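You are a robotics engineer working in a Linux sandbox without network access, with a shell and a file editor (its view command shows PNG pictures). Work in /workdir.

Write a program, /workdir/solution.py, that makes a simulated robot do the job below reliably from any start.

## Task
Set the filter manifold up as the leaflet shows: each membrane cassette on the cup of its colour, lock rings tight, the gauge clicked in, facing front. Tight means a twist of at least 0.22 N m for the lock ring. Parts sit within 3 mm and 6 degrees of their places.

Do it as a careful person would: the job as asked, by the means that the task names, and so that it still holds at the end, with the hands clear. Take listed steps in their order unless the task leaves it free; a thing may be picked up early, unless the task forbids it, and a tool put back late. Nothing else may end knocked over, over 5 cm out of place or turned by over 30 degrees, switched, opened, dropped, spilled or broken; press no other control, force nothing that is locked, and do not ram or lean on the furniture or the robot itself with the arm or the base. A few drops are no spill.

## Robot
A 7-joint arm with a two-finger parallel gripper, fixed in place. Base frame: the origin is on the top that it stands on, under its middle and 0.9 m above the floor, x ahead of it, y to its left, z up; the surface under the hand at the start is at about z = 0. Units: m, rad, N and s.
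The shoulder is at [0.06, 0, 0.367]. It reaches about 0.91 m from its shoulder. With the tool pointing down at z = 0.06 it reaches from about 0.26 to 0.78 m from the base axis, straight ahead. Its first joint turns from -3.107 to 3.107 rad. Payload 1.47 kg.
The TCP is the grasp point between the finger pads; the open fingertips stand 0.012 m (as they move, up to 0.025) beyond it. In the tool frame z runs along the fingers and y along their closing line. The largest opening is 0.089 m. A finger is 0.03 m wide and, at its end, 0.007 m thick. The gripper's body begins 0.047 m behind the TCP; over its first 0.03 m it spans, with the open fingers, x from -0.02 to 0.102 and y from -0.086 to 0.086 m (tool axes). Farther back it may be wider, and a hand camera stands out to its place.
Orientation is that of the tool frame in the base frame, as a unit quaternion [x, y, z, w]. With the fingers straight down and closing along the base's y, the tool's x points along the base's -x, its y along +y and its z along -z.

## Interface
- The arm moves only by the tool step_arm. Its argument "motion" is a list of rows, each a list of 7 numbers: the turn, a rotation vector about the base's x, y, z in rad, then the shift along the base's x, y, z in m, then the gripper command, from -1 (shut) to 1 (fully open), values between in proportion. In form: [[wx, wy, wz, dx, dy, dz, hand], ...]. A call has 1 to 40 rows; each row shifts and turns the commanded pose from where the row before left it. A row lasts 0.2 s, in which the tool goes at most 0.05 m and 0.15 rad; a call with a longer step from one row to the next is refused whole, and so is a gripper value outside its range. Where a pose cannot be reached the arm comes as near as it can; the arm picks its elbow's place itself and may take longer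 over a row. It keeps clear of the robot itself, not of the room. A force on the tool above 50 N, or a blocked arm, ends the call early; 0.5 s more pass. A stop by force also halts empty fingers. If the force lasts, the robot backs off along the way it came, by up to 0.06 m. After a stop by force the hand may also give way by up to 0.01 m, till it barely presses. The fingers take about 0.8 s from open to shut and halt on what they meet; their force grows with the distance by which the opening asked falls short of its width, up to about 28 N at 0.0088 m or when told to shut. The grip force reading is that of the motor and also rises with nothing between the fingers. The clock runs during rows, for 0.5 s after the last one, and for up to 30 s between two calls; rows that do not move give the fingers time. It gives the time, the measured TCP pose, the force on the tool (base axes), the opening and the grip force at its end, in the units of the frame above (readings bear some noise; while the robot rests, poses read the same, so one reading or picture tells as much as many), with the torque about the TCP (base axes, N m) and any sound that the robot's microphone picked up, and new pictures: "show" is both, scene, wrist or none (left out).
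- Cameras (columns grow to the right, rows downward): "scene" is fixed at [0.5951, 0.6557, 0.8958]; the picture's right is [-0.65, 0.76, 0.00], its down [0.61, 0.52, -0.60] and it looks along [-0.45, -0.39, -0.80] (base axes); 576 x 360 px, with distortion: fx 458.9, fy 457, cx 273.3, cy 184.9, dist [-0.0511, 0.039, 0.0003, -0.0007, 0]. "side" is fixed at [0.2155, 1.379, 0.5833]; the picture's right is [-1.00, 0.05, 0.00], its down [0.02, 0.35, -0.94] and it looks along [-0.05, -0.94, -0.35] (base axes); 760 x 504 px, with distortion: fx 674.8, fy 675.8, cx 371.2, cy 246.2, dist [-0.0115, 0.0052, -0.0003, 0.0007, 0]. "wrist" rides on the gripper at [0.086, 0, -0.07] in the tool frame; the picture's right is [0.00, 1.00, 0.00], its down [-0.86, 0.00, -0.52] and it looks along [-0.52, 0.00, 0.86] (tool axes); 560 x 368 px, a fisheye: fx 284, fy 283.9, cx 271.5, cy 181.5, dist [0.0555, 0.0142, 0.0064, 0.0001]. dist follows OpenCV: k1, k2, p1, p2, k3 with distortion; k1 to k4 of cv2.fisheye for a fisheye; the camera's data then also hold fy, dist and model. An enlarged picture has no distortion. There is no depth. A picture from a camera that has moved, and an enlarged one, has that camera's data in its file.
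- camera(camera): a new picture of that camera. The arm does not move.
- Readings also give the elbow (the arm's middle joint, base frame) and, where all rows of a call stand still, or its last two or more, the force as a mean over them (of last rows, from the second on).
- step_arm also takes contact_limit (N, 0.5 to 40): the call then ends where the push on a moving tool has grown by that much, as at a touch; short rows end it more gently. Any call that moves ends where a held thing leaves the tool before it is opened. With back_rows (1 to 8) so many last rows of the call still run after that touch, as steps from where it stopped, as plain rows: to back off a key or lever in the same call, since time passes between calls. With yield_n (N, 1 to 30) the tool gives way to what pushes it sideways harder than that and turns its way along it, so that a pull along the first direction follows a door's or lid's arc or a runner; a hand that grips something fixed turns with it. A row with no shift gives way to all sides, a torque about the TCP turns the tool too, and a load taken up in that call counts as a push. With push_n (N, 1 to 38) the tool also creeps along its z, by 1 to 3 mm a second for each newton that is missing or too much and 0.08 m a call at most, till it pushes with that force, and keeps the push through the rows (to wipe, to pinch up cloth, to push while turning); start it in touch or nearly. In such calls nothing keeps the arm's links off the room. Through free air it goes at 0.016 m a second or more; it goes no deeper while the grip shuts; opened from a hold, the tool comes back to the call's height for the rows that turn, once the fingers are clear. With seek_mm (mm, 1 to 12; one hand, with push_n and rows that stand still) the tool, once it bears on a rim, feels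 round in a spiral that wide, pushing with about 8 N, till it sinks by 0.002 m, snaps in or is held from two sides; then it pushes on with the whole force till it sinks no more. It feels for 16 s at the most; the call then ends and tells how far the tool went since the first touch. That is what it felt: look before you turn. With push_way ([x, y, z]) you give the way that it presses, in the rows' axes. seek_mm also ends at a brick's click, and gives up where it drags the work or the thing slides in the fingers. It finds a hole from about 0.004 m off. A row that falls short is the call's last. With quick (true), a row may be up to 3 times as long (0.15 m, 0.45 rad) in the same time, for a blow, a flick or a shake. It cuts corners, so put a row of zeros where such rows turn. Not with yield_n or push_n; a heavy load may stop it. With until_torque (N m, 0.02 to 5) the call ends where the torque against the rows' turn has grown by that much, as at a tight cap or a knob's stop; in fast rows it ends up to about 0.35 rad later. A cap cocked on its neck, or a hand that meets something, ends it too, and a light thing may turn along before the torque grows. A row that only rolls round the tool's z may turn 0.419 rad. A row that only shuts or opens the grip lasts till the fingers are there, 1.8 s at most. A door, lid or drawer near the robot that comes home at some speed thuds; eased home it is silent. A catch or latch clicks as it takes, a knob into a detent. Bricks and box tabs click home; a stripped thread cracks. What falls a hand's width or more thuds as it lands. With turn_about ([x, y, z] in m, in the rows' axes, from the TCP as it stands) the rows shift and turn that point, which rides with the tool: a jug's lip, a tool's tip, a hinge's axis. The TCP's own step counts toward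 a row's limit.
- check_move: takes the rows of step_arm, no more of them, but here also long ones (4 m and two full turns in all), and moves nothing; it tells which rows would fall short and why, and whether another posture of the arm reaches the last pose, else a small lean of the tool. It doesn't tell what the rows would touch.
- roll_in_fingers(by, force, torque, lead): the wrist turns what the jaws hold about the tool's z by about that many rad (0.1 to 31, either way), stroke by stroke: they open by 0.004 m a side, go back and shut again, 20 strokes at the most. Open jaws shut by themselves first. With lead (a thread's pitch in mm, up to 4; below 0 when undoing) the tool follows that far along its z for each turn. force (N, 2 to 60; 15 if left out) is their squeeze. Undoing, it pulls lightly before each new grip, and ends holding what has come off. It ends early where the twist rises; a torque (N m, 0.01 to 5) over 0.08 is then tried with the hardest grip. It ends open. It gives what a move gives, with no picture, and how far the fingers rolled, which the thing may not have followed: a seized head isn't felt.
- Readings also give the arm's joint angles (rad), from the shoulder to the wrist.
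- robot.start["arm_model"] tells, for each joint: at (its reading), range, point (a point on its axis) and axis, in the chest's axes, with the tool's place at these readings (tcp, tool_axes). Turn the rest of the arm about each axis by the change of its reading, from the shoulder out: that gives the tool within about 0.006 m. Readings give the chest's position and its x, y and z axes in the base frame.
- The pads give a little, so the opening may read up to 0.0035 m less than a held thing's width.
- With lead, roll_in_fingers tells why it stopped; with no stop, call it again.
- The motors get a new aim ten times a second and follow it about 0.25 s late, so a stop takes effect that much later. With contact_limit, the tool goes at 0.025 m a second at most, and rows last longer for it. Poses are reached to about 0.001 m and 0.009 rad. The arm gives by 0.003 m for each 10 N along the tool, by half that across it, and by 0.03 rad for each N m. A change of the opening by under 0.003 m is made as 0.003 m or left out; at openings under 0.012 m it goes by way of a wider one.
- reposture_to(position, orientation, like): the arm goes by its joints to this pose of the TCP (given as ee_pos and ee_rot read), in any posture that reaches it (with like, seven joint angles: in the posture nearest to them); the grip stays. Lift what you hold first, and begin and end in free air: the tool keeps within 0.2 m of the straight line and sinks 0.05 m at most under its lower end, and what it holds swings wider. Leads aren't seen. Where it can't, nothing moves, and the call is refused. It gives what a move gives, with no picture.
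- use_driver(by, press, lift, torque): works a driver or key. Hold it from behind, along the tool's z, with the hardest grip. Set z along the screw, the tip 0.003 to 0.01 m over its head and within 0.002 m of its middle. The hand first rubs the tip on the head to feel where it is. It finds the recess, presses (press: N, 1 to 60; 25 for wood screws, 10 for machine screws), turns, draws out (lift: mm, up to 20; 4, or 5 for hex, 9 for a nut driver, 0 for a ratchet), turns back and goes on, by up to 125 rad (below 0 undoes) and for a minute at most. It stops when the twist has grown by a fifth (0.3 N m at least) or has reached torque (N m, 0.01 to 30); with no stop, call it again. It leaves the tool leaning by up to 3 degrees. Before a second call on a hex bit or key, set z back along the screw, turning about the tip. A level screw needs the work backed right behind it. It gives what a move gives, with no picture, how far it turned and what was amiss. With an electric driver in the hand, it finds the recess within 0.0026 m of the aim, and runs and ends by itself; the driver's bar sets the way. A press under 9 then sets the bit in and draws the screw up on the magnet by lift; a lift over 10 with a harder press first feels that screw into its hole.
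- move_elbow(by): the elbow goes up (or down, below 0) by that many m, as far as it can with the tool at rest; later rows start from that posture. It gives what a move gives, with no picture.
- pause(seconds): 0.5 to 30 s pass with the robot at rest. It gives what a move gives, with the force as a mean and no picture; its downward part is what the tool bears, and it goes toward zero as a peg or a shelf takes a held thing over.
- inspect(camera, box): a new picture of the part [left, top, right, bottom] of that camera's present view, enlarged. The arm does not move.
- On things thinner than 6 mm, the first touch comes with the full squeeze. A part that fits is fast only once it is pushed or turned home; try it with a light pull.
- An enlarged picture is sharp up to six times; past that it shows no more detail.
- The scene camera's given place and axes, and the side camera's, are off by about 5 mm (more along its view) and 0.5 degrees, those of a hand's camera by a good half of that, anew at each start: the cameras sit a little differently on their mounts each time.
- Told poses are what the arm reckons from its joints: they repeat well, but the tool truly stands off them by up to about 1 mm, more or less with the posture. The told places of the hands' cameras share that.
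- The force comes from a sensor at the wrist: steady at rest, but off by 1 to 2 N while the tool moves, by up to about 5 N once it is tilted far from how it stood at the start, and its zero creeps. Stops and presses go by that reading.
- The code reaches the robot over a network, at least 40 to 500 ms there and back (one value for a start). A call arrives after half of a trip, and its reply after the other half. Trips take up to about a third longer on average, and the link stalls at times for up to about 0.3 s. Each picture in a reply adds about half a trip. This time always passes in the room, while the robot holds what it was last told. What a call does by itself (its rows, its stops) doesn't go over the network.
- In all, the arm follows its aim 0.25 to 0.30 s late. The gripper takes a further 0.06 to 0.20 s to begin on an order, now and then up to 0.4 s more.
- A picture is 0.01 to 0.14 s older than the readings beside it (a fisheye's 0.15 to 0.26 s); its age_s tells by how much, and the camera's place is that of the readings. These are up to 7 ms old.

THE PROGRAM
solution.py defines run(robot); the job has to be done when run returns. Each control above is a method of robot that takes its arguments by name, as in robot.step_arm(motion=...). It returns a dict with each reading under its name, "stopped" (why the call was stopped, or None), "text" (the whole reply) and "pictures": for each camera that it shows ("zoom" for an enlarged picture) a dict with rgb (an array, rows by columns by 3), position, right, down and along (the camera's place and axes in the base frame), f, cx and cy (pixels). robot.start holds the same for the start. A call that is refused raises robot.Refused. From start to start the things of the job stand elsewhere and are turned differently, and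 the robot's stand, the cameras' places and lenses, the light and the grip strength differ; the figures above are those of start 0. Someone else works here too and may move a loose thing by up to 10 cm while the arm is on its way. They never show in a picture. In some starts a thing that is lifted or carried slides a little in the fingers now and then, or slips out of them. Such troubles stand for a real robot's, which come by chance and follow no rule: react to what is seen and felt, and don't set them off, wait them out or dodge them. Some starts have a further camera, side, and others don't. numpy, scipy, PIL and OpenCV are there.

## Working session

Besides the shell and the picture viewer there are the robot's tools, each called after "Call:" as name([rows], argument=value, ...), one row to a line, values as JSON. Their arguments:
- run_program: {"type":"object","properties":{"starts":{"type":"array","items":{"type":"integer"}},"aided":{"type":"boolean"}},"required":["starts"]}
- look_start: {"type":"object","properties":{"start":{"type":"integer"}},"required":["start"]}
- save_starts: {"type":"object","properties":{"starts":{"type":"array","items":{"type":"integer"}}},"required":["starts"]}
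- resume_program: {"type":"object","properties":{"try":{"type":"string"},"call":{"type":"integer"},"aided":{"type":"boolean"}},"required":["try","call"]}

Start 0 reads:
time_s: 0.0
ee_pos: [0.1738, 0.3752, 0.2888]
ee_rot: [0.0, 1.0, 0.0, 0.0]
wrist_force: [0.0, 0.0, 0.0]
ft_torque: [0.0, 0.0, 0.0]
grip_width: 0.0888
finger_force: 0.0
joint angles: [1.152, -0.215, 0.12, 2.382, 0.031, 0.972, -1.89]
elbow: [0.05, -0.008, 0.6641]
chest position: [0.0002, 0.0001, 0.3669]
chest axes: [[1.0, 0.0, 0.0], [0.0, 1.0, 0.0], [0.0, 0.0, 1.0]]
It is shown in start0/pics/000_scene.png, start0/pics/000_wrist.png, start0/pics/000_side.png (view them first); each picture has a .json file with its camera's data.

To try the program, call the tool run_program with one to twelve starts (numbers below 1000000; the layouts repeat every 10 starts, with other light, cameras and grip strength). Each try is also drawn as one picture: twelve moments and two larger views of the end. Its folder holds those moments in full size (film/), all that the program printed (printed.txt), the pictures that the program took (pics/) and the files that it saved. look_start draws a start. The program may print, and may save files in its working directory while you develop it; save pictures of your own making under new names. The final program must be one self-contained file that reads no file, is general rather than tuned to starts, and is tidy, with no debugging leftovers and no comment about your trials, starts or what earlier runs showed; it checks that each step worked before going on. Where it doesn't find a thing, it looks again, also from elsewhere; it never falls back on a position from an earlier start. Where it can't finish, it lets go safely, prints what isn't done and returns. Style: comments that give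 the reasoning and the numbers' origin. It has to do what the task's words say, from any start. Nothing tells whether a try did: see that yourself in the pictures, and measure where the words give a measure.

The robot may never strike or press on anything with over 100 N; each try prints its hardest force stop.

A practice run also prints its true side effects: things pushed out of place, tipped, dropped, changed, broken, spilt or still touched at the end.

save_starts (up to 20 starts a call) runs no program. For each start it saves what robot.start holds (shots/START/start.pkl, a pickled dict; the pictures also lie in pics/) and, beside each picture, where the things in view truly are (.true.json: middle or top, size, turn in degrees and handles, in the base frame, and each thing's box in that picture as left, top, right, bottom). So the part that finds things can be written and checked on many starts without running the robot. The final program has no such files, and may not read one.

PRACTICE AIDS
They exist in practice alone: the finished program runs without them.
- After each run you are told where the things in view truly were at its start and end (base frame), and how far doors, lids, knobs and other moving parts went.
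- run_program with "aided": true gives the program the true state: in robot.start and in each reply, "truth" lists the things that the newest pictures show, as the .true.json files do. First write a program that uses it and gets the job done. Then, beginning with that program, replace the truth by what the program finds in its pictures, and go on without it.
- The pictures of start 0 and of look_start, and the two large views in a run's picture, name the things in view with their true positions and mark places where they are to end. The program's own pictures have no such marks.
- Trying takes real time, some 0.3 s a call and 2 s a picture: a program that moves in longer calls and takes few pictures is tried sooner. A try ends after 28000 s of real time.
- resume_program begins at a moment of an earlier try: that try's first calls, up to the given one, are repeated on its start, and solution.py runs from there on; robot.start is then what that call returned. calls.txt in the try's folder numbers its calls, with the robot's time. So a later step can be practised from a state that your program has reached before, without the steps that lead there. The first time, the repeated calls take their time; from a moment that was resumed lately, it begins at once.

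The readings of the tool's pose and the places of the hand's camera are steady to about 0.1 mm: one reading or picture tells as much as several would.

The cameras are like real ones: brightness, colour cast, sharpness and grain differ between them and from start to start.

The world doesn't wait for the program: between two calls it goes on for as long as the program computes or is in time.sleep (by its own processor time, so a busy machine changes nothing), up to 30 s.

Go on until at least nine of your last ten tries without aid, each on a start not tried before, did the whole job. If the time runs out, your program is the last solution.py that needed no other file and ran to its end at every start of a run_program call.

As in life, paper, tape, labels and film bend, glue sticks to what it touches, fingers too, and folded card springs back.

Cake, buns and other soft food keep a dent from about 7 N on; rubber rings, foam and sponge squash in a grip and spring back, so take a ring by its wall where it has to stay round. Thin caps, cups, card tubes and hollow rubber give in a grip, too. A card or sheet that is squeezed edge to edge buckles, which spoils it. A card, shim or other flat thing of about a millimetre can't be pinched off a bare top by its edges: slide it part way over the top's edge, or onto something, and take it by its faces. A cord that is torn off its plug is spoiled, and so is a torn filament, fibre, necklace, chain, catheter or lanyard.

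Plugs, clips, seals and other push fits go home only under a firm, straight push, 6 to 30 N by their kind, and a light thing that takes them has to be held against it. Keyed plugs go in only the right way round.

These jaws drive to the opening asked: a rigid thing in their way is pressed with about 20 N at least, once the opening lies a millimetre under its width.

```bash
cd /workdir; ls -laR . | head -50; cat start0/pics/*.json; nproc; free -g; python3 -c "import cv2, scipy, numpy; print(cv2.__version__, scipy.__version__, numpy.__version__)"
```

```text
.:
total 16
drwxr-xr-x  4 agent agent 4096 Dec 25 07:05 .
drwxr-xr-x 22 root  root  4096 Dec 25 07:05 ..
drwxr-xr-x  2 agent agent 4096 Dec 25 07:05 pics
drwxr-xr-x  3 agent agent 4096 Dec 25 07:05 start0

./pics:
total 8
drwxr-xr-x 2 agent agent 4096 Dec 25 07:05 .
drwxr-xr-x 4 agent agent 4096 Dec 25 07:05 ..

./start0:
total 12
drwxr-xr-x 3 agent agent 4096 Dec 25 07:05 .
drwxr-xr-x 4 agent agent 4096 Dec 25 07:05 ..
drwxr-xr-x 2 agent agent 4096 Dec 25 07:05 pics

./start0/pics:
total 1008
drwxr-xr-x 2 agent agent   4096 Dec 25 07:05 .
drwxr-xr-x 3 agent agent   4096 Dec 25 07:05 ..
-rw-r--r-- 1 agent agent    275 Jan  1  1970 000_scene.json
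-rw-r--r-- 1 agent agent 285927 Jan  1  1970 000_scene.png
-rw-r--r-- 1 agent agent    274 Jan  1  1970 000_side.json
-rw-r--r-- 1 agent agent 437549 Jan  1  1970 000_side.png
-rw-r--r-- 1 agent agent    271 Jan  1  1970 000_wrist.json
-rw-r--r-- 1 agent agent 284787 Jan  1  1970 000_wrist.png
{"position": [0.5951, 0.6557, 0.8958], "right": [-0.654, 0.7565, 0.0], "down": [0.6057, 0.5237, -0.5991], "along": [-0.4532, -0.3918, -0.8007], "f": 458.9, "cx": 273.3, "cy": 184.9, "fy": 457.0, "dist": [-0.0511, 0.039, 0.0003, -0.0007, 0], "model": "radial", "age_s": 0.018}{"position": [0.2155, 1.379, 0.5833], "right": [-0.9985, 0.0546, 0.0], "down": [0.019, 0.3478, -0.9374], "along": [-0.0512, -0.936, -0.3483], "f": 674.8, "cx": 371.2, "cy": 246.2, "fy": 675.8, "dist": [-0.0115, 0.0052, -0.0003, 0.0007, 0], "model": "radial", "age_s": 0.041}{"position": [0.0883, 0.3744, 0.3585], "right": [-0.0005, 1.0, 0.0018], "down": [0.8557, -0.0005, 0.5175], "along": [0.5175, 0.0018, -0.8557], "f": 284.0, "cx": 271.5, "cy": 181.5, "fy": 283.9, "dist": [0.0555, 0.0142, 0.0064, 0.0001], "model": "fisheye", "age_s": 0.208}2
               total        used        free      shared  buff/cache   available
Mem:               3           0           3           0           0           3
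Swap:              0           0           0
4.12.0 1.16.1 2.3.5
```

View /workdir/start0/pics/000_scene.png

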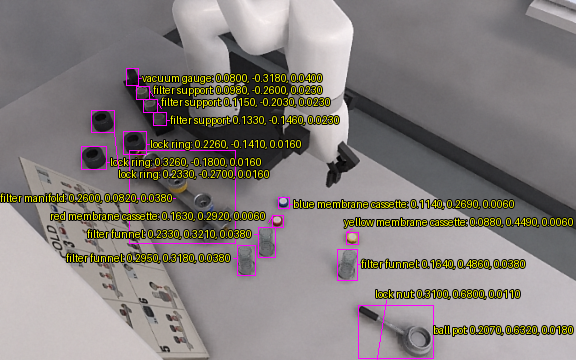

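View /workdir/start0/pics/000_wrist.png

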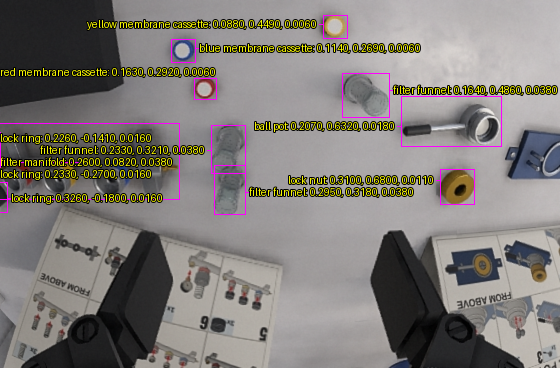

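View /workdir/start0/pics/000_side.png

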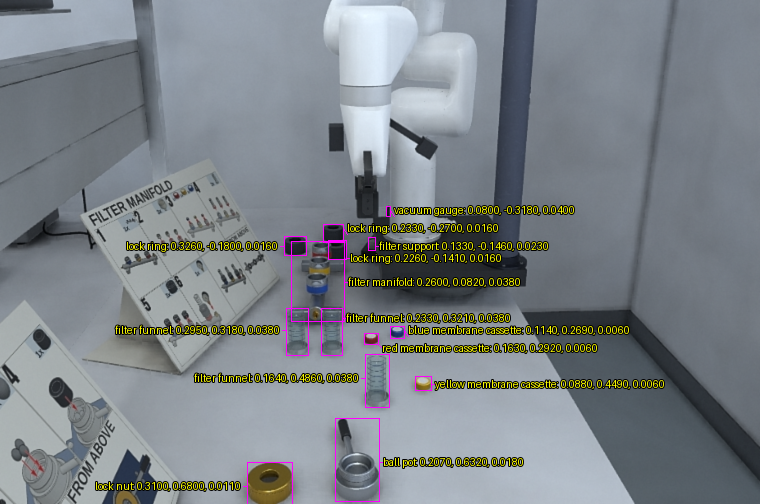

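Call:
save_starts(starts=[0,1,2,3,4,5,6,7,8,9,10,11,12,13,14,15,16,17,18,19])

```text
shots/0: start.pkl, pics/000_scene.true.json, pics/000_wrist.true.json, pics/000_side.true.json
shots/1: start.pkl, pics/000_scene.true.json, pics/000_wrist.true.json, pics/000_side.true.json
shots/2: start.pkl, pics/000_scene.true.json, pics/000_wrist.true.json, pics/000_side.true.json
shots/3: start.pkl, pics/000_scene.true.json, pics/000_wrist.true.json, pics/000_side.true.json
shots/4: start.pkl, pics/000_scene.true.json, pics/000_wrist.true.json, pics/000_side.true.json
shots/5: start.pkl, pics/000_scene.true.json, pics/000_wrist.true.json, pics/000_side.true.json
shots/6: start.pkl, pics/000_scene.true.json, pics/000_wrist.true.json, pics/000_side.true.json
shots/7: start.pkl, pics/000_scene.true.json, pics/000_wrist.true.json, pics/000_side.true.json
shots/8: start.pkl, pics/000_scene.true.json, pics/000_wrist.true.json, pics/000_side.true.json
shots/9: start.pkl, pics/000_scene.true.json, pics/000_wrist.true.json, pics/000_side.true.json
shots/10: start.pkl, pics/000_scene.true.json, pics/000_wrist.true.json, pics/000_side.true.json
shots/11: start.pkl, pics/000_scene.true.json, pics/000_wrist.true.json, pics/000_side.true.json
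shots/12: start.pkl, pics/000_scene.true.json, pics/000_wrist.true.json, pics/000_side.true.json
shots/13: start.pkl, pics/000_scene.true.json, pics/000_wrist.true.json, pics/000_side.true.json
shots/14: start.pkl, pics/000_scene.true.json, pics/000_wrist.true.json, pics/000_side.true.json
shots/15: start.pkl, pics/000_scene.true.json, pics/000_wrist.true.json, pics/000_side.true.json
shots/16: start.pkl, pics/000_scene.true.json, pics/000_wrist.true.json, pics/000_side.true.json
shots/17: start.pkl, pics/000_scene.true.json, pics/000_wrist.true.json, pics/000_side.true.json
shots/18: start.pkl, pics/000_scene.true.json, pics/000_wrist.true.json, pics/000_side.true.json
shots/19: start.pkl, pics/000_scene.true.json, pics/000_wrist.true.json, pics/000_side.true.json
```

```bash
cd /workdir; ls -R shots/0; cat shots/0/pics/000_scene.true.json; echo; python3 -c "
import pickle
s=pickle.load(open('shots/0/start.pkl','rb'))
for k,v in s.items():
    if k=='pictures':
        for c,p in v.items(): print(c,{a:(b if a!='rgb' else b.shape) for a,b in p.items()})
    else: print(k,v)
"
```

```text
shots/0:
pics
start.pkl

shots/0/pics:
000_scene.json
000_scene.png
000_scene.true.json
000_side.json
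000_side.png
000_side.true.json
000_wrist.json
000_wrist.png
000_wrist.true.json
{"time_s": 0.0, "things": [{"name": "filter manifold", "centre": [0.26, 0.082, 0.038], "size": [0.33, 0.096, 0.075], "yaw": -92.0, "tilt": 0, "foot_top_z": [0.0, 0.075], "box": [129, 150, 235, 243]}, {"name": "filter support", "centre": [0.133, -0.146, 0.023], "size": [0.032, 0.032, 0.034], "yaw": -107.0, "tilt": 0, "foot_top_z": [0.006, 0.04], "box": [153, 112, 166, 125]}, {"name": "blue membrane cassette", "centre": [0.114, 0.269, 0.006], "size": [0.025, 0.025, 0.011], "yaw": -69.0, "tilt": 0, "foot_top_z": [0.0, 0.011], "box": [278, 197, 289, 208]}, {"name": "filter funnel", "centre": [0.233, 0.321, 0.038], "size": [0.037, 0.037, 0.075], "yaw": -81.0, "tilt": 0, "foot_top_z": [0.0, 0.075], "box": [258, 227, 275, 257]}, {"name": "filter support", "centre": [0.115, -0.203, 0.023], "size": [0.032, 0.032, 0.034], "yaw": -107.0, "tilt": 0, "foot_top_z": [0.006, 0.04], "box": [143, 99, 157, 112]}, {"name": "yellow membrane cassette", "centre": [0.088, 0.449, 0.006], "size": [0.025, 0.025, 0.011], "yaw": -60.0, "tilt": 0, "foot_top_z": [0.0, 0.011], "box": [346, 232, 358, 244]}, {"name": "filter funnel", "centre": [0.295, 0.318, 0.038], "size": [0.037, 0.037, 0.075], "yaw": -108.0, "tilt": 0, "foot_top_z": [0.0, 0.075], "box": [237, 245, 255, 275]}, {"name": "filter support", "centre": [0.098, -0.26, 0.023], "size": [0.032, 0.032, 0.034], "yaw": -107.0, "tilt": 0, "foot_top_z": [0.006, 0.04], "box": [136, 86, 149, 99]}, {"name": "red membrane cassette", "centre": [0.163, 0.292, 0.006], "size": [0.025, 0.025, 0.011], "yaw": -80.0, "tilt": 0, "foot_top_z": [0.0, 0.011], "box": [272, 215, 283, 227]}, {"name": "filter funnel", "centre": [0.164, 0.486, 0.038], "size": [0.037, 0.037, 0.075], "yaw": -94.0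, "tilt": 0, "foot_top_z": [0.0, 0.075], "box": [337, 249, 357, 280]}, {"name": "lock ring", "centre": [0.226, -0.141, 0.016], "size": [0.052, 0.052, 0.031], "yaw": -69.0, "tilt": 0, "foot_top_z": [0.0, 0.031], "box": [123, 131, 146, 154]}, {"name": "lock ring", "centre": [0.326, -0.18, 0.016], "size": [0.052, 0.052, 0.031], "yaw": -124.0, "tilt": 0, "foot_top_z": [0.0, 0.031], "box": [81, 146, 106, 169]}, {"name": "lock ring", "centre": [0.233, -0.27, 0.016], "size": [0.052, 0.052, 0.031], "yaw": -58.0, "tilt": 0, "foot_top_z": [0.0, 0.031], "box": [91, 110, 114, 132]}, {"name": "vacuum gauge", "centre": [0.08, -0.318, 0.04], "size": [0.04, 0.02, 0.063], "yaw": -107.0, "tilt": 0, "foot_top_z": [0.008, 0.071], "box": [126, 68, 138, 85]}, {"name": "ball pot", "centre": [0.207, 0.632, 0.018], "size": [0.153, 0.056, 0.036], "yaw": -82.0, "tilt": 0, "foot_top_z": [0.0, 0.036], "box": [358, 305, 433, 358]}, {"name": "lock nut", "centre": [0.31, 0.68, 0.011], "size": [0.056, 0.056, 0.021], "yaw": -90.0, "tilt": 0, "foot_top_z": [0.0, 0.021], "box": [375, 370, 397, 375]}]}
stopped None
text time_s: 0.0
ee_pos: [0.1738, 0.3752, 0.2888]
ee_rot: [0.0, 1.0, 0.0, 0.0]
wrist_force: [0.0, 0.0, 0.0]
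ft_torque: [0.0, 0.0, 0.0]
grip_width: 0.0888
finger_force: 0.0
joint angles: [1.152, -0.215, 0.12, 2.382, 0.031, 0.972, -1.89]
elbow: [0.05, -0.008, 0.6641]
chest position: [0.0002, 0.0001, 0.3669]
chest axes: [[1.0, 0.0, 0.0], [0.0, 1.0, 0.0], [0.0, 0.0, 1.0]]
time_s 0.0
ee_pos [0.1738, 0.3752, 0.2888]
ee_rot [0.0, 1.0, 0.0, 0.0]
wrist_force [0.0, 0.0, 0.0]
ft_torque [0.0, 0.0, 0.0]
grip_width 0.0888
finger_force 0.0
joint angles [1.152, -0.215, 0.12, 2.382, 0.031, 0.972, -1.89]
elbow [0.05, -0.008, 0.6641]
chest position [0.0002, 0.0001, 0.3669]
chest axes [[1.0, 0.0, 0.0], [0.0, 1.0, 0.0], [0.0, 0.0, 1.0]]
scene {'position': array([0.5951, 0.6557, 0.8958]), 'right': array([-0.654 ,  0.7565,  0.    ]), 'down': array([ 0.6057,  0.5237, -0.5991]), 'along': array([-0.4532, -0.3918, -0.8007]), 'f': 458.9, 'cx': 273.3, 'cy': 184.9, 'fy': 457.0, 'dist': array([-0.0511,  0.039 ,  0.0003, -0.0007,  0.    ]), 'model': 'radial', 'age_s': 0.018, 'rgb': (360, 576, 3)}
wrist {'position': array([0.0883, 0.3744, 0.3585]), 'right': array([-5.0e-04,  1.0e+00,  1.8e-03]), 'down': array([ 8.557e-01, -5.000e-04,  5.175e-01]), 'along': array([ 0.5175,  0.0018, -0.8557]), 'f': 284.0, 'cx': 271.5, 'cy': 181.5, 'fy': 283.9, 'dist': array([0.0555, 0.0142, 0.0064, 0.0001]), 'model': 'fisheye', 'age_s': 0.208, 'rgb': (368, 560, 3)}
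side {'position': array([0.2155, 1.379 , 0.5833]), 'right': array([-0.9985,  0.0546,  0.    ]), 'down': array([ 0.019 ,  0.3478, -0.9374]), 'along': array([-0.0512, -0.936 , -0.3483]), 'f': 674.8, 'cx': 371.2, 'cy': 246.2, 'fy': 675.8, 'dist': array([-0.0115,  0.0052, -0.0003,  0.0007,  0.    ]), 'model': 'radial', 'age_s': 0.041, 'rgb': (504, 760, 3)}
arm_model {'at': [1.15104, -0.2152, 0.1199, 2.38272, 0.03072, 0.9725, -1.89072], 'range': [[-3.05433, 3.05433], [-2.02458, 2.05949], [-3.05433, 3.05433], [-0.05236, 3.15905], [-3.05433, 3.05433], [-1.65806, 3.10669], [-3.05433, 3.05433]], 'point': [[0.06, 0.0, 0.0], [0.06, 0.0, 0.0], [0.0345, -0.0571, 0.2863], [0.0495, -0.0081, 0.2974], [0.15, 0.3028, 0.1686], [0.15, 0.3028, 0.1686], [0.1739, 0.3749, 0.0716]], 'axis': [[0.0, 0.0, 1.0], [-0.9132, 0.4075, 0.0], [-0.087, -0.195, 0.9769], [-0.9543, 0.2978, -0.0256], [0.2599, 0.7845, -0.563], [-0.9493, 0.3144, -0.0001], [0.0002, 0.0001, -1.0]], 'slides': [False, False, False, False, False, False, False], 'tcp': [0.1739, 0.3749, -0.0782], 'tool_axes': [[-1.0, -0.0002, -0.0002], [-0.0002, 1.0, 0.0001], [0.0002, 0.0001, -1.0]]}
```

```bash
cd /workdir; mkdir -p dev; cat > dev/mont.py <<'E'
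import pickle,cv2,numpy as np,sys
def mont(ims,cols):
    h=max(i.shape[0] for i in ims);w=max(i.shape[1] for i in ims)
    rows=(len(ims)+cols-1)//cols
    o=np.zeros((rows*h,cols*w,3),np.uint8)
    for k,i in enumerate(ims):
        o[k//cols*h:k//cols*h+i.shape[0],k%cols*w:k%cols*w+i.shape[1]]=i
    return o
if __name__=='__main__':
  for cam in ['scene','wrist','side']:
    ims=[]
    for n in range(10):
        s=pickle.load(open(f'shots/{n}/start.pkl','rb'))
        if cam in s['pictures']:
            im=s['pictures'][cam]['rgb'][...,::-1].copy()
            cv2.putText(im,str(n),(5,25),0,1,(0,0,255),2)
            ims.append(im)
    cv2.imwrite(f'dev/m_{cam}.png',mont(ims,3))
E
python3 dev/mont.py
```

```text
(no output)
```

View /workdir/dev/m_scene.png

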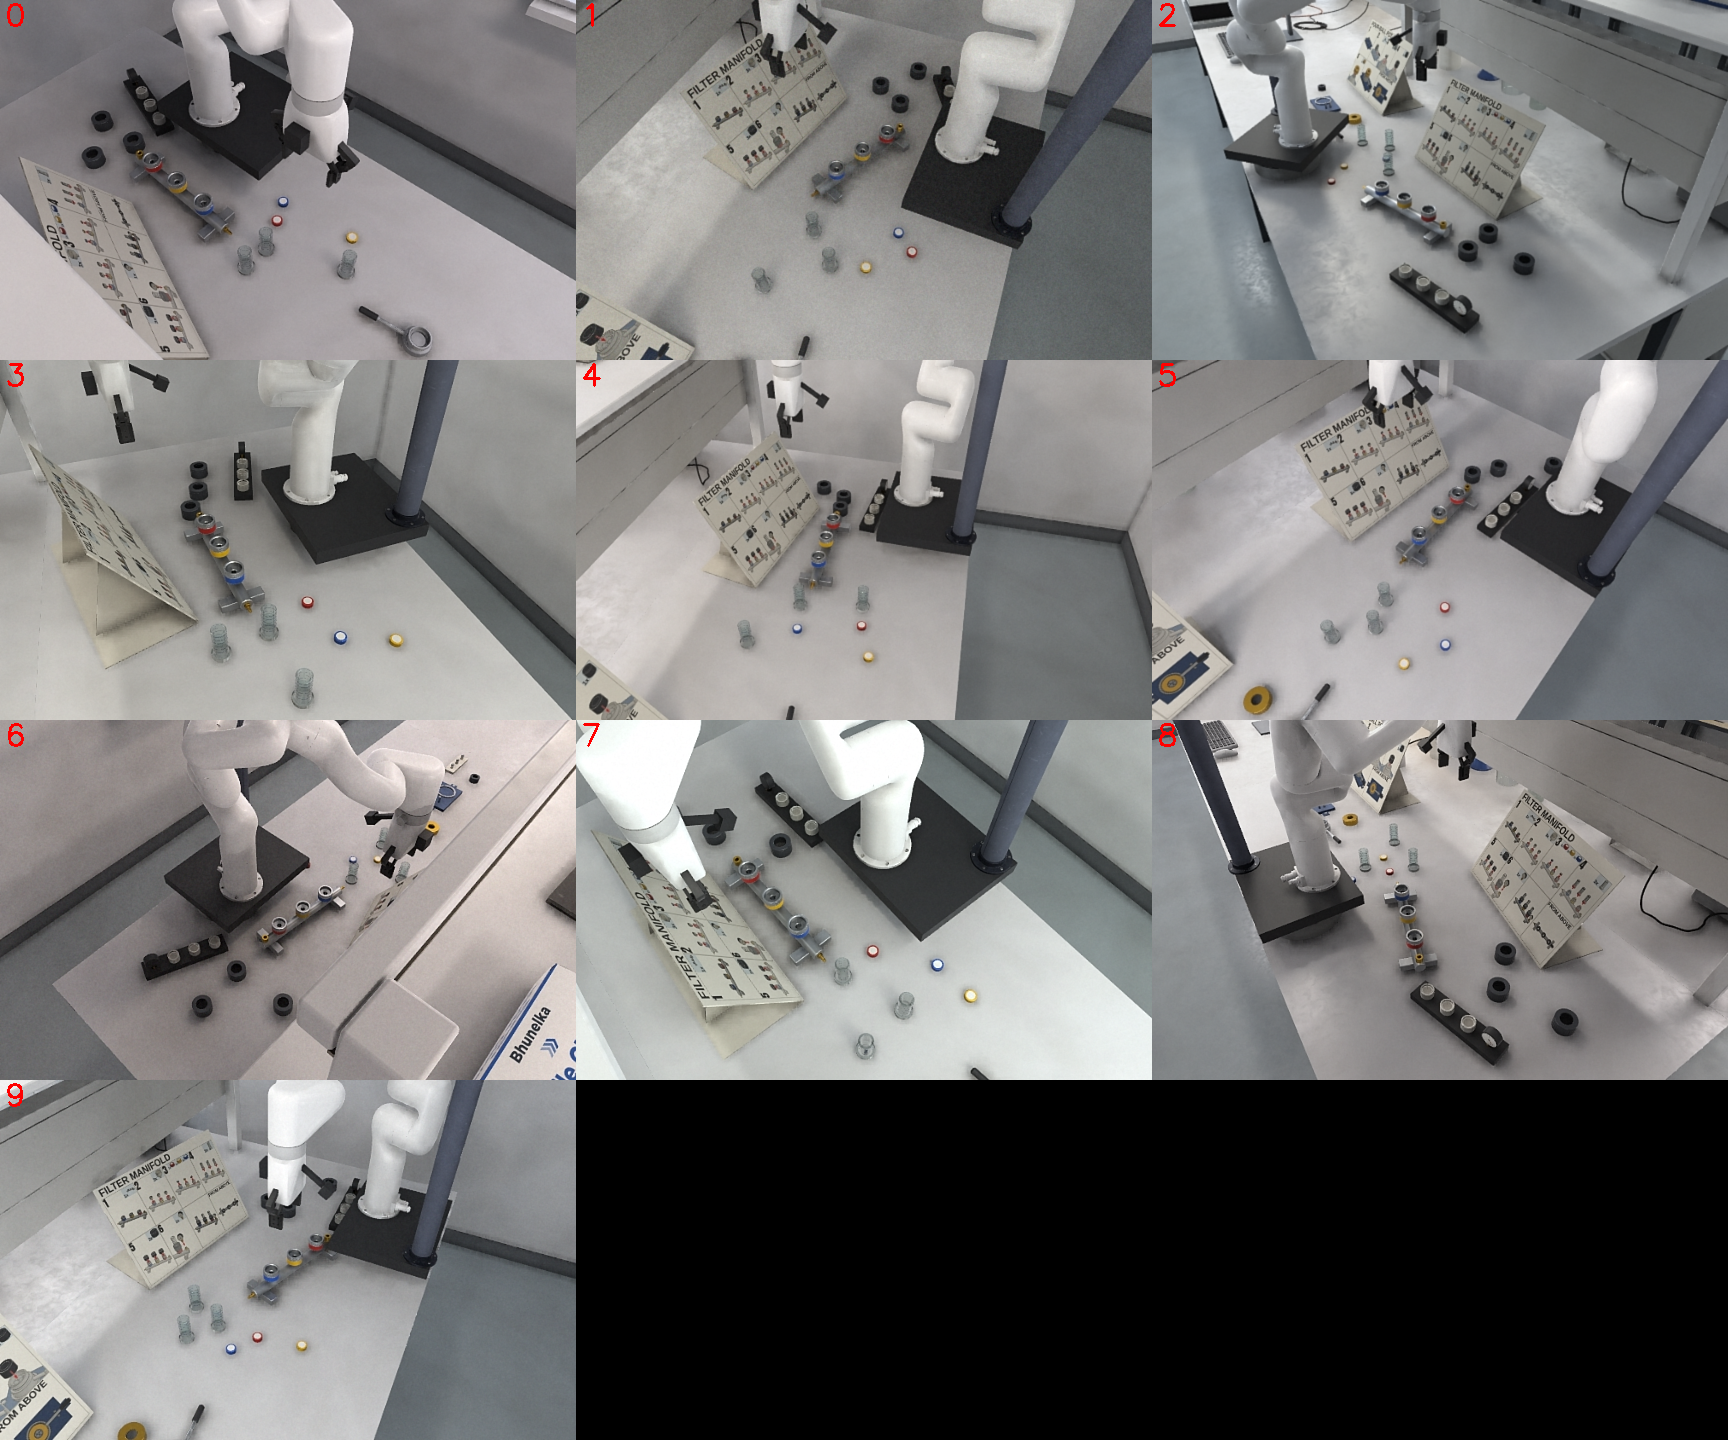

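```bash
cd /workdir; cat > dev/truths.py <<'E'
import json,glob,pickle
for n in range(20):
    th={}
    for f in glob.glob(f'shots/{n}/pics/*.true.json'):
        for t in json.load(open(f))['things']:
            th[(t['name'],tuple(t['centre']))]=t
    s=pickle.load(open(f'shots/{n}/start.pkl','rb'))
    print('==',n,s['ee_pos'],s['ee_rot'],s['joint angles'],list(s['pictures']), s['chest position'])
    if n<11:
      for k in sorted(th):
        t=th[k]; print('   ',t['name'],t['centre'],t['size'],t['yaw'],t['foot_top_z'],{a:b for a,b in t.items() if a not in('name','centre','size','yaw','foot_top_z','box','tilt')})
E
python3 dev/truths.py
```

```text
== 0 [0.1738, 0.3752, 0.2888] [0.0, 1.0, 0.0, 0.0] [1.152, -0.215, 0.12, 2.382, 0.031, 0.972, -1.89] ['scene', 'wrist', 'side'] [0.0002, 0.0001, 0.3669]
    ball pot [0.207, 0.632, 0.018] [0.153, 0.056, 0.036] -82.0 [0.0, 0.036] {}
    blue membrane cassette [0.114, 0.269, 0.006] [0.025, 0.025, 0.011] -69.0 [0.0, 0.011] {}
    filter funnel [0.164, 0.486, 0.038] [0.037, 0.037, 0.075] -94.0 [0.0, 0.075] {}
    filter funnel [0.233, 0.321, 0.038] [0.037, 0.037, 0.075] -81.0 [0.0, 0.075] {}
    filter funnel [0.295, 0.318, 0.038] [0.037, 0.037, 0.075] -108.0 [0.0, 0.075] {}
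    filter manifold [0.26, 0.082, 0.038] [0.33, 0.096, 0.075] -92.0 [0.0, 0.075] {}
    filter support [0.098, -0.26, 0.023] [0.032, 0.032, 0.034] -107.0 [0.006, 0.04] {}
    filter support [0.115, -0.203, 0.023] [0.032, 0.032, 0.034] -107.0 [0.006, 0.04] {}
    filter support [0.133, -0.146, 0.023] [0.032, 0.032, 0.034] -107.0 [0.006, 0.04] {}
    lock nut [0.31, 0.68, 0.011] [0.056, 0.056, 0.021] -90.0 [0.0, 0.021] {}
    lock ring [0.226, -0.141, 0.016] [0.052, 0.052, 0.031] -69.0 [0.0, 0.031] {}
    lock ring [0.233, -0.27, 0.016] [0.052, 0.052, 0.031] -58.0 [0.0, 0.031] {}
    lock ring [0.326, -0.18, 0.016] [0.052, 0.052, 0.031] -124.0 [0.0, 0.031] {}
    red membrane cassette [0.163, 0.292, 0.006] [0.025, 0.025, 0.011] -80.0 [0.0, 0.011] {}
    vacuum gauge [0.08, -0.318, 0.04] [0.04, 0.02, 0.063] -107.0 [0.008, 0.071] {}
    yellow membrane cassette [0.088, 0.449, 0.006] [0.025, 0.025, 0.011] -60.0 [0.0, 0.011] {}
== 1 [0.4462, 0.1223, 0.3372] [0.0, 1.0, 0.002, 0.0] [1.656, -0.639, -1.129, 2.208, -0.592, 1.293, -2.342] ['scene', 'wrist', 'side'] [0.0002, -0.0, 0.3669]
    blue membrane cassette [0.125, 0.249, 0.006] [0.025, 0.025, 0.011] -86.0 [0.0, 0.011] {}
    filter funnel [0.243, 0.39, 0.038] [0.037, 0.037, 0.075] -67.0 [0.0, 0.075] {}
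    filter funnel [0.317, 0.324, 0.038] [0.037, 0.037, 0.075] -77.0 [0.0, 0.075] {}
    filter funnel [0.359, 0.493, 0.038] [0.037, 0.037, 0.075] -115.0 [0.0, 0.075] {}
    filter manifold [0.291, 0.098, 0.038] [0.33, 0.096, 0.075] -115.0 [0.0, 0.075] {}
    filter manifold leaflet [0.565, 0.055, 0.133] [0.42, 0.193, 0.265] -102.0 [0.0, 0.265] {}
    filter support [0.081, -0.153, 0.023] [0.032, 0.032, 0.034] -60.0 [0.006, 0.04] {}
    filter support [0.112, -0.205, 0.023] [0.032, 0.032, 0.034] -60.0 [0.006, 0.04] {}
    filter support [0.142, -0.256, 0.023] [0.032, 0.032, 0.034] -60.0 [0.006, 0.04] {}
    lock ring [0.261, -0.322, 0.016] [0.052, 0.052, 0.031] -107.0 [0.0, 0.031] {}
    lock ring [0.266, -0.159, 0.016] [0.052, 0.052, 0.031] -102.0 [0.0, 0.031] {}
    lock ring [0.348, -0.21, 0.016] [0.052, 0.052, 0.031] -67.0 [0.0, 0.031] {}
    red membrane cassette [0.079, 0.284, 0.006] [0.025, 0.025, 0.011] -56.0 [0.0, 0.011] {}
    vacuum gauge [0.173, -0.308, 0.04] [0.04, 0.02, 0.063] -60.0 [0.008, 0.071] {}
    yellow membrane cassette [0.164, 0.363, 0.006] [0.025, 0.025, 0.011] -94.0 [0.0, 0.011] {}
== 2 [0.4698, 0.0897, 0.3494] [0.001, 1.0, 0.0, 0.0] [1.627, -0.611, -1.171, 2.135, -0.578, 1.319, -2.447] ['scene', 'wrist', 'side'] [0.0, -0.0001, 0.367]
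    blue membrane cassette [0.318, 0.112, 0.006] [0.025, 0.025, 0.011] -36.0 [0.0, 0.011] {}
    filter funnel [0.195, 0.191, 0.038] [0.037, 0.037, 0.075] -49.0 [0.0, 0.075] {}
    filter funnel [0.302, 0.186, 0.038] [0.037, 0.037, 0.075] -53.0 [0.0, 0.075] {}
    filter funnel [0.355, 0.039, 0.038] [0.037, 0.037, 0.075] -72.0 [0.0, 0.075] {}
    filter manifold [0.472, -0.157, 0.038] [0.33, 0.096, 0.075] -24.0 [0.0, 0.075] {}
    filter manifold leaflet [0.63, 0.102, 0.133] [0.42, 0.193, 0.265] -38.0 [0.0, 0.265] {}
    filter support [0.566, -0.394, 0.023] [0.032, 0.032, 0.034] -26.0 [0.006, 0.04] {}
    filter support [0.62, -0.42, 0.023] [0.032, 0.032, 0.034] -26.0 [0.006, 0.04] {}
    filter support [0.673, -0.447, 0.023] [0.032, 0.032, 0.034] -26.0 [0.006, 0.04] {}
    lock ring [0.691, -0.264, 0.016] [0.052, 0.052, 0.031] -57.0 [0.0, 0.031] {}
    lock ring [0.728, -0.179, 0.016] [0.052, 0.052, 0.031] -57.0 [0.0, 0.031] {}
    lock ring [0.837, -0.268, 0.016] [0.052, 0.052, 0.031] -56.0 [0.0, 0.031] {}
    red membrane cassette [0.2, -0.067, 0.006] [0.025, 0.025, 0.011] -8.0 [0.0, 0.011] {}
    vacuum gauge [0.727, -0.473, 0.04] [0.04, 0.02, 0.063] -26.0 [0.008, 0.071] {}
    yellow membrane cassette [0.201, 0.027, 0.006] [0.025, 0.025, 0.011] -34.0 [0.0, 0.011] {}
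== 3 [0.4496, -0.1114, 0.282] [-0.002, 1.0, 0.0, 0.0] [-1.833, -0.941, 1.279, 2.272, 0.911, 1.367, 2.149] ['scene', 'wrist', 'side'] [-0.0, 0.0, 0.367]
    blue membrane cassette [0.148, 0.362, 0.006] [0.025, 0.025, 0.011] -110.0 [0.0, 0.011] {}
    filter funnel [0.267, 0.452, 0.038] [0.037, 0.037, 0.075] -69.0 [0.0, 0.075] {}
    filter funnel [0.273, 0.3, 0.038] [0.037, 0.037, 0.075] -94.0 [0.0, 0.075] {}
    filter funnel [0.373, 0.315, 0.038] [0.037, 0.037, 0.075] -105.0 [0.0, 0.075] {}
    filter manifold [0.309, 0.091, 0.038] [0.33, 0.096, 0.075] -85.0 [0.0, 0.075] {}
    filter manifold leaflet [0.541, 0.046, 0.133] [0.42, 0.193, 0.265] -76.0 [0.0, 0.265] {}
    filter support [0.141, -0.299, 0.023] [0.032, 0.032, 0.034] -106.0 [0.006, 0.04] {}
    filter support [0.158, -0.241, 0.023] [0.032, 0.032, 0.034] -106.0 [0.006, 0.04] {}
    filter support [0.175, -0.184, 0.023] [0.032, 0.032, 0.034] -106.0 [0.006, 0.04] {}
    lock ring [0.267, -0.332, 0.016] [0.052, 0.052, 0.031] -61.0 [0.0, 0.031] {}
    lock ring [0.294, -0.222, 0.016] [0.052, 0.052, 0.031] -102.0 [0.0, 0.031] {}
    lock ring [0.333, -0.139, 0.016] [0.052, 0.052, 0.031] -94.0 [0.0, 0.031] {}
    red membrane cassette [0.171, 0.256, 0.006] [0.025, 0.025, 0.011] -65.0 [0.0, 0.011] {}
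    stem holder [0.149, -0.27, 0.01] [0.24, 0.052, 0.02] -106.0 [0.0, 0.02] {}
    vacuum gauge [0.124, -0.356, 0.04] [0.04, 0.02, 0.063] -106.0 [0.008, 0.071] {}
    yellow membrane cassette [0.051, 0.405, 0.006] [0.025, 0.025, 0.011] -100.0 [0.0, 0.011] {}
== 4 [0.404, 0.1348, 0.3702] [0.0, 1.0, 0.001, 0.001] [1.299, -0.536, -0.764, 2.264, -0.375, 1.3, -2.428] ['scene', 'wrist', 'side'] [-0.0, 0.0001, 0.3672]
    blue membrane cassette [0.279, 0.538, 0.006] [0.025, 0.025, 0.011] -94.0 [0.0, 0.011] {}
    filter funnel [0.131, 0.42, 0.038] [0.037, 0.037, 0.075] -98.0 [0.0, 0.075] {}
    filter funnel [0.298, 0.456, 0.038] [0.037, 0.037, 0.075] -70.0 [0.0, 0.075] {}
    filter funnel [0.388, 0.608, 0.038] [0.037, 0.037, 0.075] -115.0 [0.0, 0.075] {}
    filter manifold [0.286, 0.244, 0.038] [0.33, 0.096, 0.075] -88.0 [0.0, 0.075] {}
    filter manifold leaflet [0.502, 0.203, 0.133] [0.42, 0.193, 0.265] -99.0 [0.0, 0.265] {}
    filter support [0.18, -0.051, 0.023] [0.032, 0.032, 0.034] -94.0 [0.006, 0.04] {}
    filter support [0.184, 0.009, 0.023] [0.032, 0.032, 0.034] -94.0 [0.006, 0.04] {}
    filter support [0.189, 0.069, 0.023] [0.032, 0.032, 0.034] -94.0 [0.006, 0.04] {}
    lock ring [0.3, 0.018, 0.016] [0.052, 0.052, 0.031] -91.0 [0.0, 0.031] {}
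    lock ring [0.305, -0.051, 0.016] [0.052, 0.052, 0.031] -92.0 [0.0, 0.031] {}
    lock ring [0.39, -0.093, 0.016] [0.052, 0.052, 0.031] -78.0 [0.0, 0.031] {}
    red membrane cassette [0.119, 0.489, 0.006] [0.025, 0.025, 0.011] -97.0 [0.0, 0.011] {}
    vacuum gauge [0.176, -0.111, 0.04] [0.04, 0.02, 0.063] -94.0 [0.008, 0.071] {}
    yellow membrane cassette [0.081, 0.58, 0.006] [0.025, 0.025, 0.011] -91.0 [0.0, 0.011] {}
== 5 [0.4586, 0.2516, 0.3294] [0.0, 1.0, 0.0, 0.0] [0.433, 0.007, 0.129, 2.026, -0.002, 1.108, -2.578] ['scene', 'wrist', 'side'] [-0.0003, 0.0001, 0.367]
    blue membrane cassette [0.078, 0.515, 0.006] [0.025, 0.025, 0.011] -56.0 [0.0, 0.011] {}
    filter funnel [0.236, 0.589, 0.038] [0.037, 0.037, 0.075] -51.0 [0.0, 0.075] {}
    filter funnel [0.268, 0.519, 0.038] [0.037, 0.037, 0.075] -119.0 [0.0, 0.075] {}
    filter funnel [0.297, 0.674, 0.038] [0.037, 0.037, 0.075] -66.0 [0.0, 0.075] {}
    filter manifold [0.313, 0.26, 0.038] [0.33, 0.096, 0.075] -87.0 [0.0, 0.075] {}
    filter manifold leaflet [0.551, 0.237, 0.133] [0.42, 0.193, 0.265] -93.0 [0.0, 0.265] {}
    filter support [0.195, 0.034, 0.023] [0.032, 0.032, 0.034] -93.0 [0.006, 0.04] {}
    filter support [0.198, 0.094, 0.023] [0.032, 0.032, 0.034] -93.0 [0.006, 0.04] {}
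    filter support [0.2, 0.154, 0.023] [0.032, 0.032, 0.034] -93.0 [0.006, 0.04] {}
    lock ring [0.184, -0.177, 0.016] [0.052, 0.052, 0.031] -94.0 [0.0, 0.031] {}
    lock ring [0.312, -0.052, 0.016] [0.052, 0.052, 0.031] -109.0 [0.0, 0.031] {}
    lock ring [0.359, 0.027, 0.016] [0.052, 0.052, 0.031] -84.0 [0.0, 0.031] {}
    red membrane cassette [0.141, 0.44, 0.006] [0.025, 0.025, 0.011] -88.0 [0.0, 0.011] {}
    vacuum gauge [0.192, -0.026, 0.04] [0.04, 0.02, 0.063] -93.0 [0.008, 0.071] {}
    yellow membrane cassette [0.123, 0.612, 0.006] [0.025, 0.025, 0.011] -114.0 [0.0, 0.011] {}
== 6 [0.4218, 0.1889, 0.3204] [0.0, 1.0, -0.001, -0.001] [1.236, -0.258, -0.705, 2.265, -0.188, 1.084, -2.506] ['scene', 'wrist', 'side'] [-0.0001, -0.0001, 0.3669]
    blue membrane cassette [0.196, 0.379, 0.006] [0.025, 0.025, 0.011] -78.0 [0.0, 0.011] {}
    filter funnel [0.226, 0.501, 0.038] [0.037, 0.037, 0.075] -79.0 [0.0, 0.075] {}
    filter funnel [0.243, 0.307, 0.038] [0.037, 0.037, 0.075] -98.0 [0.0, 0.075] {}
    filter funnel [0.361, 0.415, 0.038] [0.037, 0.037, 0.075] -92.0 [0.0, 0.075] {}
    filter manifold [0.232, 0.087, 0.038] [0.33, 0.096, 0.075] -97.0 [0.0, 0.075] {}
    filter manifold leaflet [0.482, 0.125, 0.133] [0.42, 0.193, 0.265] -76.0 [0.0, 0.265] {}
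    filter support [0.06, -0.272, 0.023] [0.032, 0.032, 0.034] -114.0 [0.006, 0.04] {}
    filter support [0.084, -0.217, 0.023] [0.032, 0.032, 0.034] -114.0 [0.006, 0.04] {}
    filter support [0.108, -0.162, 0.023] [0.032, 0.032, 0.034] -114.0 [0.006, 0.04] {}
    lock ring [0.214, -0.18, 0.016] [0.052, 0.052, 0.031] -74.0 [0.0, 0.031] {}
    lock ring [0.223, -0.315, 0.016] [0.052, 0.052, 0.031] -99.0 [0.0, 0.031] {}
    lock ring [0.376, -0.169, 0.016] [0.052, 0.052, 0.031] -65.0 [0.0, 0.031] {}
    red membrane cassette [0.097, 0.258, 0.006] [0.025, 0.025, 0.011] -119.0 [0.0, 0.011] {}
    vacuum gauge [0.036, -0.327, 0.04] [0.04, 0.02, 0.063] -114.0 [0.008, 0.071] {}
    yellow membrane cassette [0.256, 0.434, 0.006] [0.025, 0.025, 0.011] -104.0 [0.0, 0.011] {}
== 7 [0.453, -0.0243, 0.3103] [0.0, 1.0, -0.002, -0.001] [-1.693, 0.948, 1.957, 2.262, -0.864, 1.438, -2.496] ['scene', 'wrist', 'side'] [-0.0001, -0.0001, 0.3671]
    blue membrane cassette [0.121, 0.26, 0.006] [0.025, 0.025, 0.011] -122.0 [0.0, 0.011] {}
    filter funnel [0.241, 0.289, 0.038] [0.037, 0.037, 0.075] -73.0 [0.0, 0.075] {}
    filter funnel [0.292, 0.157, 0.038] [0.037, 0.037, 0.075] -104.0 [0.0, 0.075] {}
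    filter funnel [0.349, 0.302, 0.038] [0.037, 0.037, 0.075] -54.0 [0.0, 0.075] {}
    filter manifold [0.312, -0.05, 0.038] [0.33, 0.096, 0.075] -87.0 [0.0, 0.075] {}
    filter manifold leaflet [0.481, -0.061, 0.133] [0.42, 0.193, 0.265] -90.0 [0.0, 0.265] {}
    filter support [0.123, -0.185, 0.023] [0.032, 0.032, 0.034] -88.0 [0.006, 0.04] {}
    filter support [0.126, -0.245, 0.023] [0.032, 0.032, 0.034] -88.0 [0.006, 0.04] {}
    filter support [0.128, -0.305, 0.023] [0.032, 0.032, 0.034] -88.0 [0.006, 0.04] {}
    lock ring [0.207, -0.198, 0.016] [0.052, 0.052, 0.031] -88.0 [0.0, 0.031] {}
    lock ring [0.315, -0.332, 0.016] [0.052, 0.052, 0.031] -122.0 [0.0, 0.031] {}
    lock ring [0.372, -0.451, 0.016] [0.052, 0.052, 0.031] -84.0 [0.0, 0.031] {}
    red membrane cassette [0.207, 0.152, 0.006] [0.025, 0.025, 0.011] -63.0 [0.0, 0.011] {}
    vacuum gauge [0.131, -0.365, 0.04] [0.04, 0.02, 0.063] -88.0 [0.008, 0.071] {}
    yellow membrane cassette [0.115, 0.352, 0.006] [0.025, 0.025, 0.011] -114.0 [0.0, 0.011] {}
== 8 [0.4836, -0.0274, 0.3281] [0.0, 1.0, -0.001, 0.001] [-1.651, 0.796, 1.895, 2.143, -0.761, 1.382, -2.597] ['scene', 'wrist', 'side'] [0.0001, -0.0001, 0.3672]
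    blue membrane cassette [0.173, 0.053, 0.006] [0.025, 0.025, 0.011] -54.0 [0.0, 0.011] {}
    filter funnel [0.236, 0.089, 0.038] [0.037, 0.037, 0.075] -91.0 [0.0, 0.075] {}
    filter funnel [0.369, 0.007, 0.038] [0.037, 0.037, 0.075] -103.0 [0.0, 0.075] {}
    filter funnel [0.384, 0.166, 0.038] [0.037, 0.037, 0.075] -105.0 [0.0, 0.075] {}
    filter manifold [0.224, -0.21, 0.038] [0.33, 0.096, 0.075] -109.0 [0.0, 0.075] {}
    filter manifold leaflet [0.569, -0.326, 0.133] [0.42, 0.193, 0.265] -102.0 [0.0, 0.265] {}
    filter support [0.148, -0.435, 0.023] [0.032, 0.032, 0.034] -75.0 [0.006, 0.04] {}
    filter support [0.164, -0.493, 0.023] [0.032, 0.032, 0.034] -75.0 [0.006, 0.04] {}
    filter support [0.18, -0.55, 0.023] [0.032, 0.032, 0.034] -75.0 [0.006, 0.04] {}
    lock ring [0.298, -0.509, 0.016] [0.052, 0.052, 0.031] -113.0 [0.0, 0.031] {}
    lock ring [0.369, -0.654, 0.016] [0.052, 0.052, 0.031] -101.0 [0.0, 0.031] {}
    lock ring [0.383, -0.433, 0.016] [0.052, 0.052, 0.031] -79.0 [0.0, 0.031] {}
    red membrane cassette [0.292, 0.028, 0.006] [0.025, 0.025, 0.011] -90.0 [0.0, 0.011] {}
    vacuum gauge [0.196, -0.608, 0.04] [0.04, 0.02, 0.063] -75.0 [0.008, 0.071] {}
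    yellow membrane cassette [0.31, 0.105, 0.006] [0.025, 0.025, 0.011] -52.0 [0.0, 0.011] {}
== 9 [0.1892, 0.4004, 0.3062] [-0.001, 1.0, 0.0, 0.0] [1.136, -0.138, 0.119, 2.253, 0.019, 1.026, -1.899] ['scene', 'wrist', 'side'] [-0.0, -0.0001, 0.3669]
    blue membrane cassette [0.238, 0.593, 0.006] [0.025, 0.025, 0.011] -102.0 [0.0, 0.011] {}
    filter funnel [0.303, 0.543, 0.038] [0.037, 0.037, 0.075] -57.0 [0.0, 0.075] {}
    filter funnel [0.355, 0.608, 0.038] [0.037, 0.037, 0.075] -115.0 [0.0, 0.075] {}
    filter funnel [0.388, 0.511, 0.038] [0.037, 0.037, 0.075] -109.0 [0.0, 0.075] {}
    filter manifold [0.216, 0.286, 0.038] [0.33, 0.096, 0.075] -109.0 [0.0, 0.075] {}
    filter support [0.169, 0.018, 0.023] [0.032, 0.032, 0.034] -87.0 [0.006, 0.04] {}
    filter support [0.172, -0.042, 0.023] [0.032, 0.032, 0.034] -87.0 [0.006, 0.04] {}
    filter support [0.176, -0.102, 0.023] [0.032, 0.032, 0.034] -87.0 [0.006, 0.04] {}
    lock ring [0.274, -0.168, 0.016] [0.052, 0.052, 0.031] -121.0 [0.0, 0.031] {}
    lock ring [0.344, 0.027, 0.016] [0.052, 0.052, 0.031] -81.0 [0.0, 0.031] {}
    lock ring [0.422, 0.012, 0.016] [0.052, 0.052, 0.031] -109.0 [0.0, 0.031] {}
    red membrane cassette [0.198, 0.533, 0.006] [0.025, 0.025, 0.011] -104.0 [0.0, 0.011] {}
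    vacuum gauge [0.179, -0.162, 0.04] [0.04, 0.02, 0.063] -87.0 [0.008, 0.071] {}
    yellow membrane cassette [0.089, 0.51, 0.006] [0.025, 0.025, 0.011] -58.0 [0.0, 0.011] {}
== 10 [0.4551, 0.0291, 0.3522] [-0.002, 1.0, -0.002, 0.001] [1.466, -0.752, -1.093, 2.194, -0.667, 1.4, -2.501] ['scene', 'wrist', 'side'] [-0.0001, -0.0001, 0.367]
    blue membrane cassette [0.113, 0.269, 0.006] [0.025, 0.025, 0.011] -69.0 [0.0, 0.011] {}
    filter funnel [0.164, 0.486, 0.038] [0.037, 0.037, 0.075] -94.0 [0.0, 0.075] {}
    filter funnel [0.233, 0.321, 0.038] [0.037, 0.037, 0.075] -81.0 [0.0, 0.075] {}
    filter funnel [0.295, 0.318, 0.038] [0.037, 0.037, 0.075] -108.0 [0.0, 0.075] {}
    filter manifold [0.26, 0.082, 0.038] [0.33, 0.096, 0.075] -92.0 [0.0, 0.075] {}
    filter manifold leaflet [0.506, 0.166, 0.133] [0.42, 0.193, 0.265] -108.0 [0.0, 0.265] {}
    filter support [0.098, -0.26, 0.023] [0.032, 0.032, 0.034] -107.0 [0.006, 0.04] {}
    filter support [0.115, -0.203, 0.023] [0.032, 0.032, 0.034] -107.0 [0.006, 0.04] {}
    filter support [0.133, -0.146, 0.023] [0.032, 0.032, 0.034] -107.0 [0.006, 0.04] {}
    lock ring [0.227, -0.141, 0.016] [0.052, 0.052, 0.031] -69.0 [0.0, 0.031] {}
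    lock ring [0.233, -0.27, 0.016] [0.052, 0.052, 0.031] -58.0 [0.0, 0.031] {}
    lock ring [0.326, -0.179, 0.016] [0.052, 0.052, 0.031] -124.0 [0.0, 0.031] {}
    red membrane cassette [0.163, 0.292, 0.006] [0.025, 0.025, 0.011] -80.0 [0.0, 0.011] {}
    vacuum gauge [0.08, -0.318, 0.04] [0.04, 0.02, 0.063] -107.0 [0.008, 0.071] {}
    yellow membrane cassette [0.088, 0.449, 0.006] [0.025, 0.025, 0.011] -60.0 [0.0, 0.011] {}
== 11 [0.4578, -0.0672, 0.2928] [0.0, 1.0, 0.0, 0.0] [-1.71, -0.937, 1.248, 2.264, 0.89, 1.388, 2.267] ['scene', 'wrist', 'side'] [0.0, 0.0001, 0.367]
== 12 [0.4427, -0.1339, 0.3129] [-0.001, 1.0, 0.002, 0.0] [-1.861, -0.883, 1.215, 2.225, 0.827, 1.4, 2.135] ['scene', 'wrist', 'side'] [-0.0, -0.0, 0.3671]
== 13 [0.3957, -0.132, 0.3425] [-0.001, 1.0, 0.0, 0.0] [-0.478, -0.38, 0.093, 2.37, 0.037, 1.15, 2.733] ['scene', 'wrist', 'side'] [0.0001, 0.0001, 0.3672]
== 14 [0.0153, 0.5169, 0.3098] [-0.002, 1.0, 0.0, 0.002] [1.529, 0.178, 0.138, 1.874, -0.031, 1.091, -1.466] ['scene', 'wrist', 'side'] [0.0, -0.0, 0.3669]
== 15 [0.0151, 0.4239, 0.3696] [-0.001, 1.0, 0.0, 0.0] [1.56, -0.171, 0.108, 2.1, 0.019, 1.21, -1.484] ['scene', 'wrist', 'side'] [-0.0001, -0.0001, 0.3669]
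== 16 [0.3855, 0.3697, 0.364] [0.0, 1.0, 0.0, 0.0] [0.747, 0.054, 0.103, 1.871, -0.005, 1.216, -2.29] ['scene', 'wrist', 'side'] [0.0002, 0.0001, 0.3669]
== 17 [0.2896, 0.3046, 0.3523] [-0.001, 1.0, 0.0, 0.0] [0.778, -0.316, 0.131, 2.286, 0.044, 1.168, -2.257] ['scene', 'wrist', 'side'] [-0.0002, 0.0002, 0.3668]
== 18 [0.1817, -0.3593, 0.3214] [-0.001, 1.0, 0.001, 0.0] [-1.349, -0.295, 0.096, 2.36, 0.031, 1.079, 1.869] ['scene', 'wrist', 'side'] [0.0, 0.0, 0.3671]
== 19 [0.0078, 0.3619, 0.357] [-0.001, 1.0, 0.0, 0.001] [1.632, -0.372, 0.073, 2.321, 0.026, 1.19, -1.454] ['scene', 'wrist', 'side'] [-0.0001, -0.0, 0.367]
```

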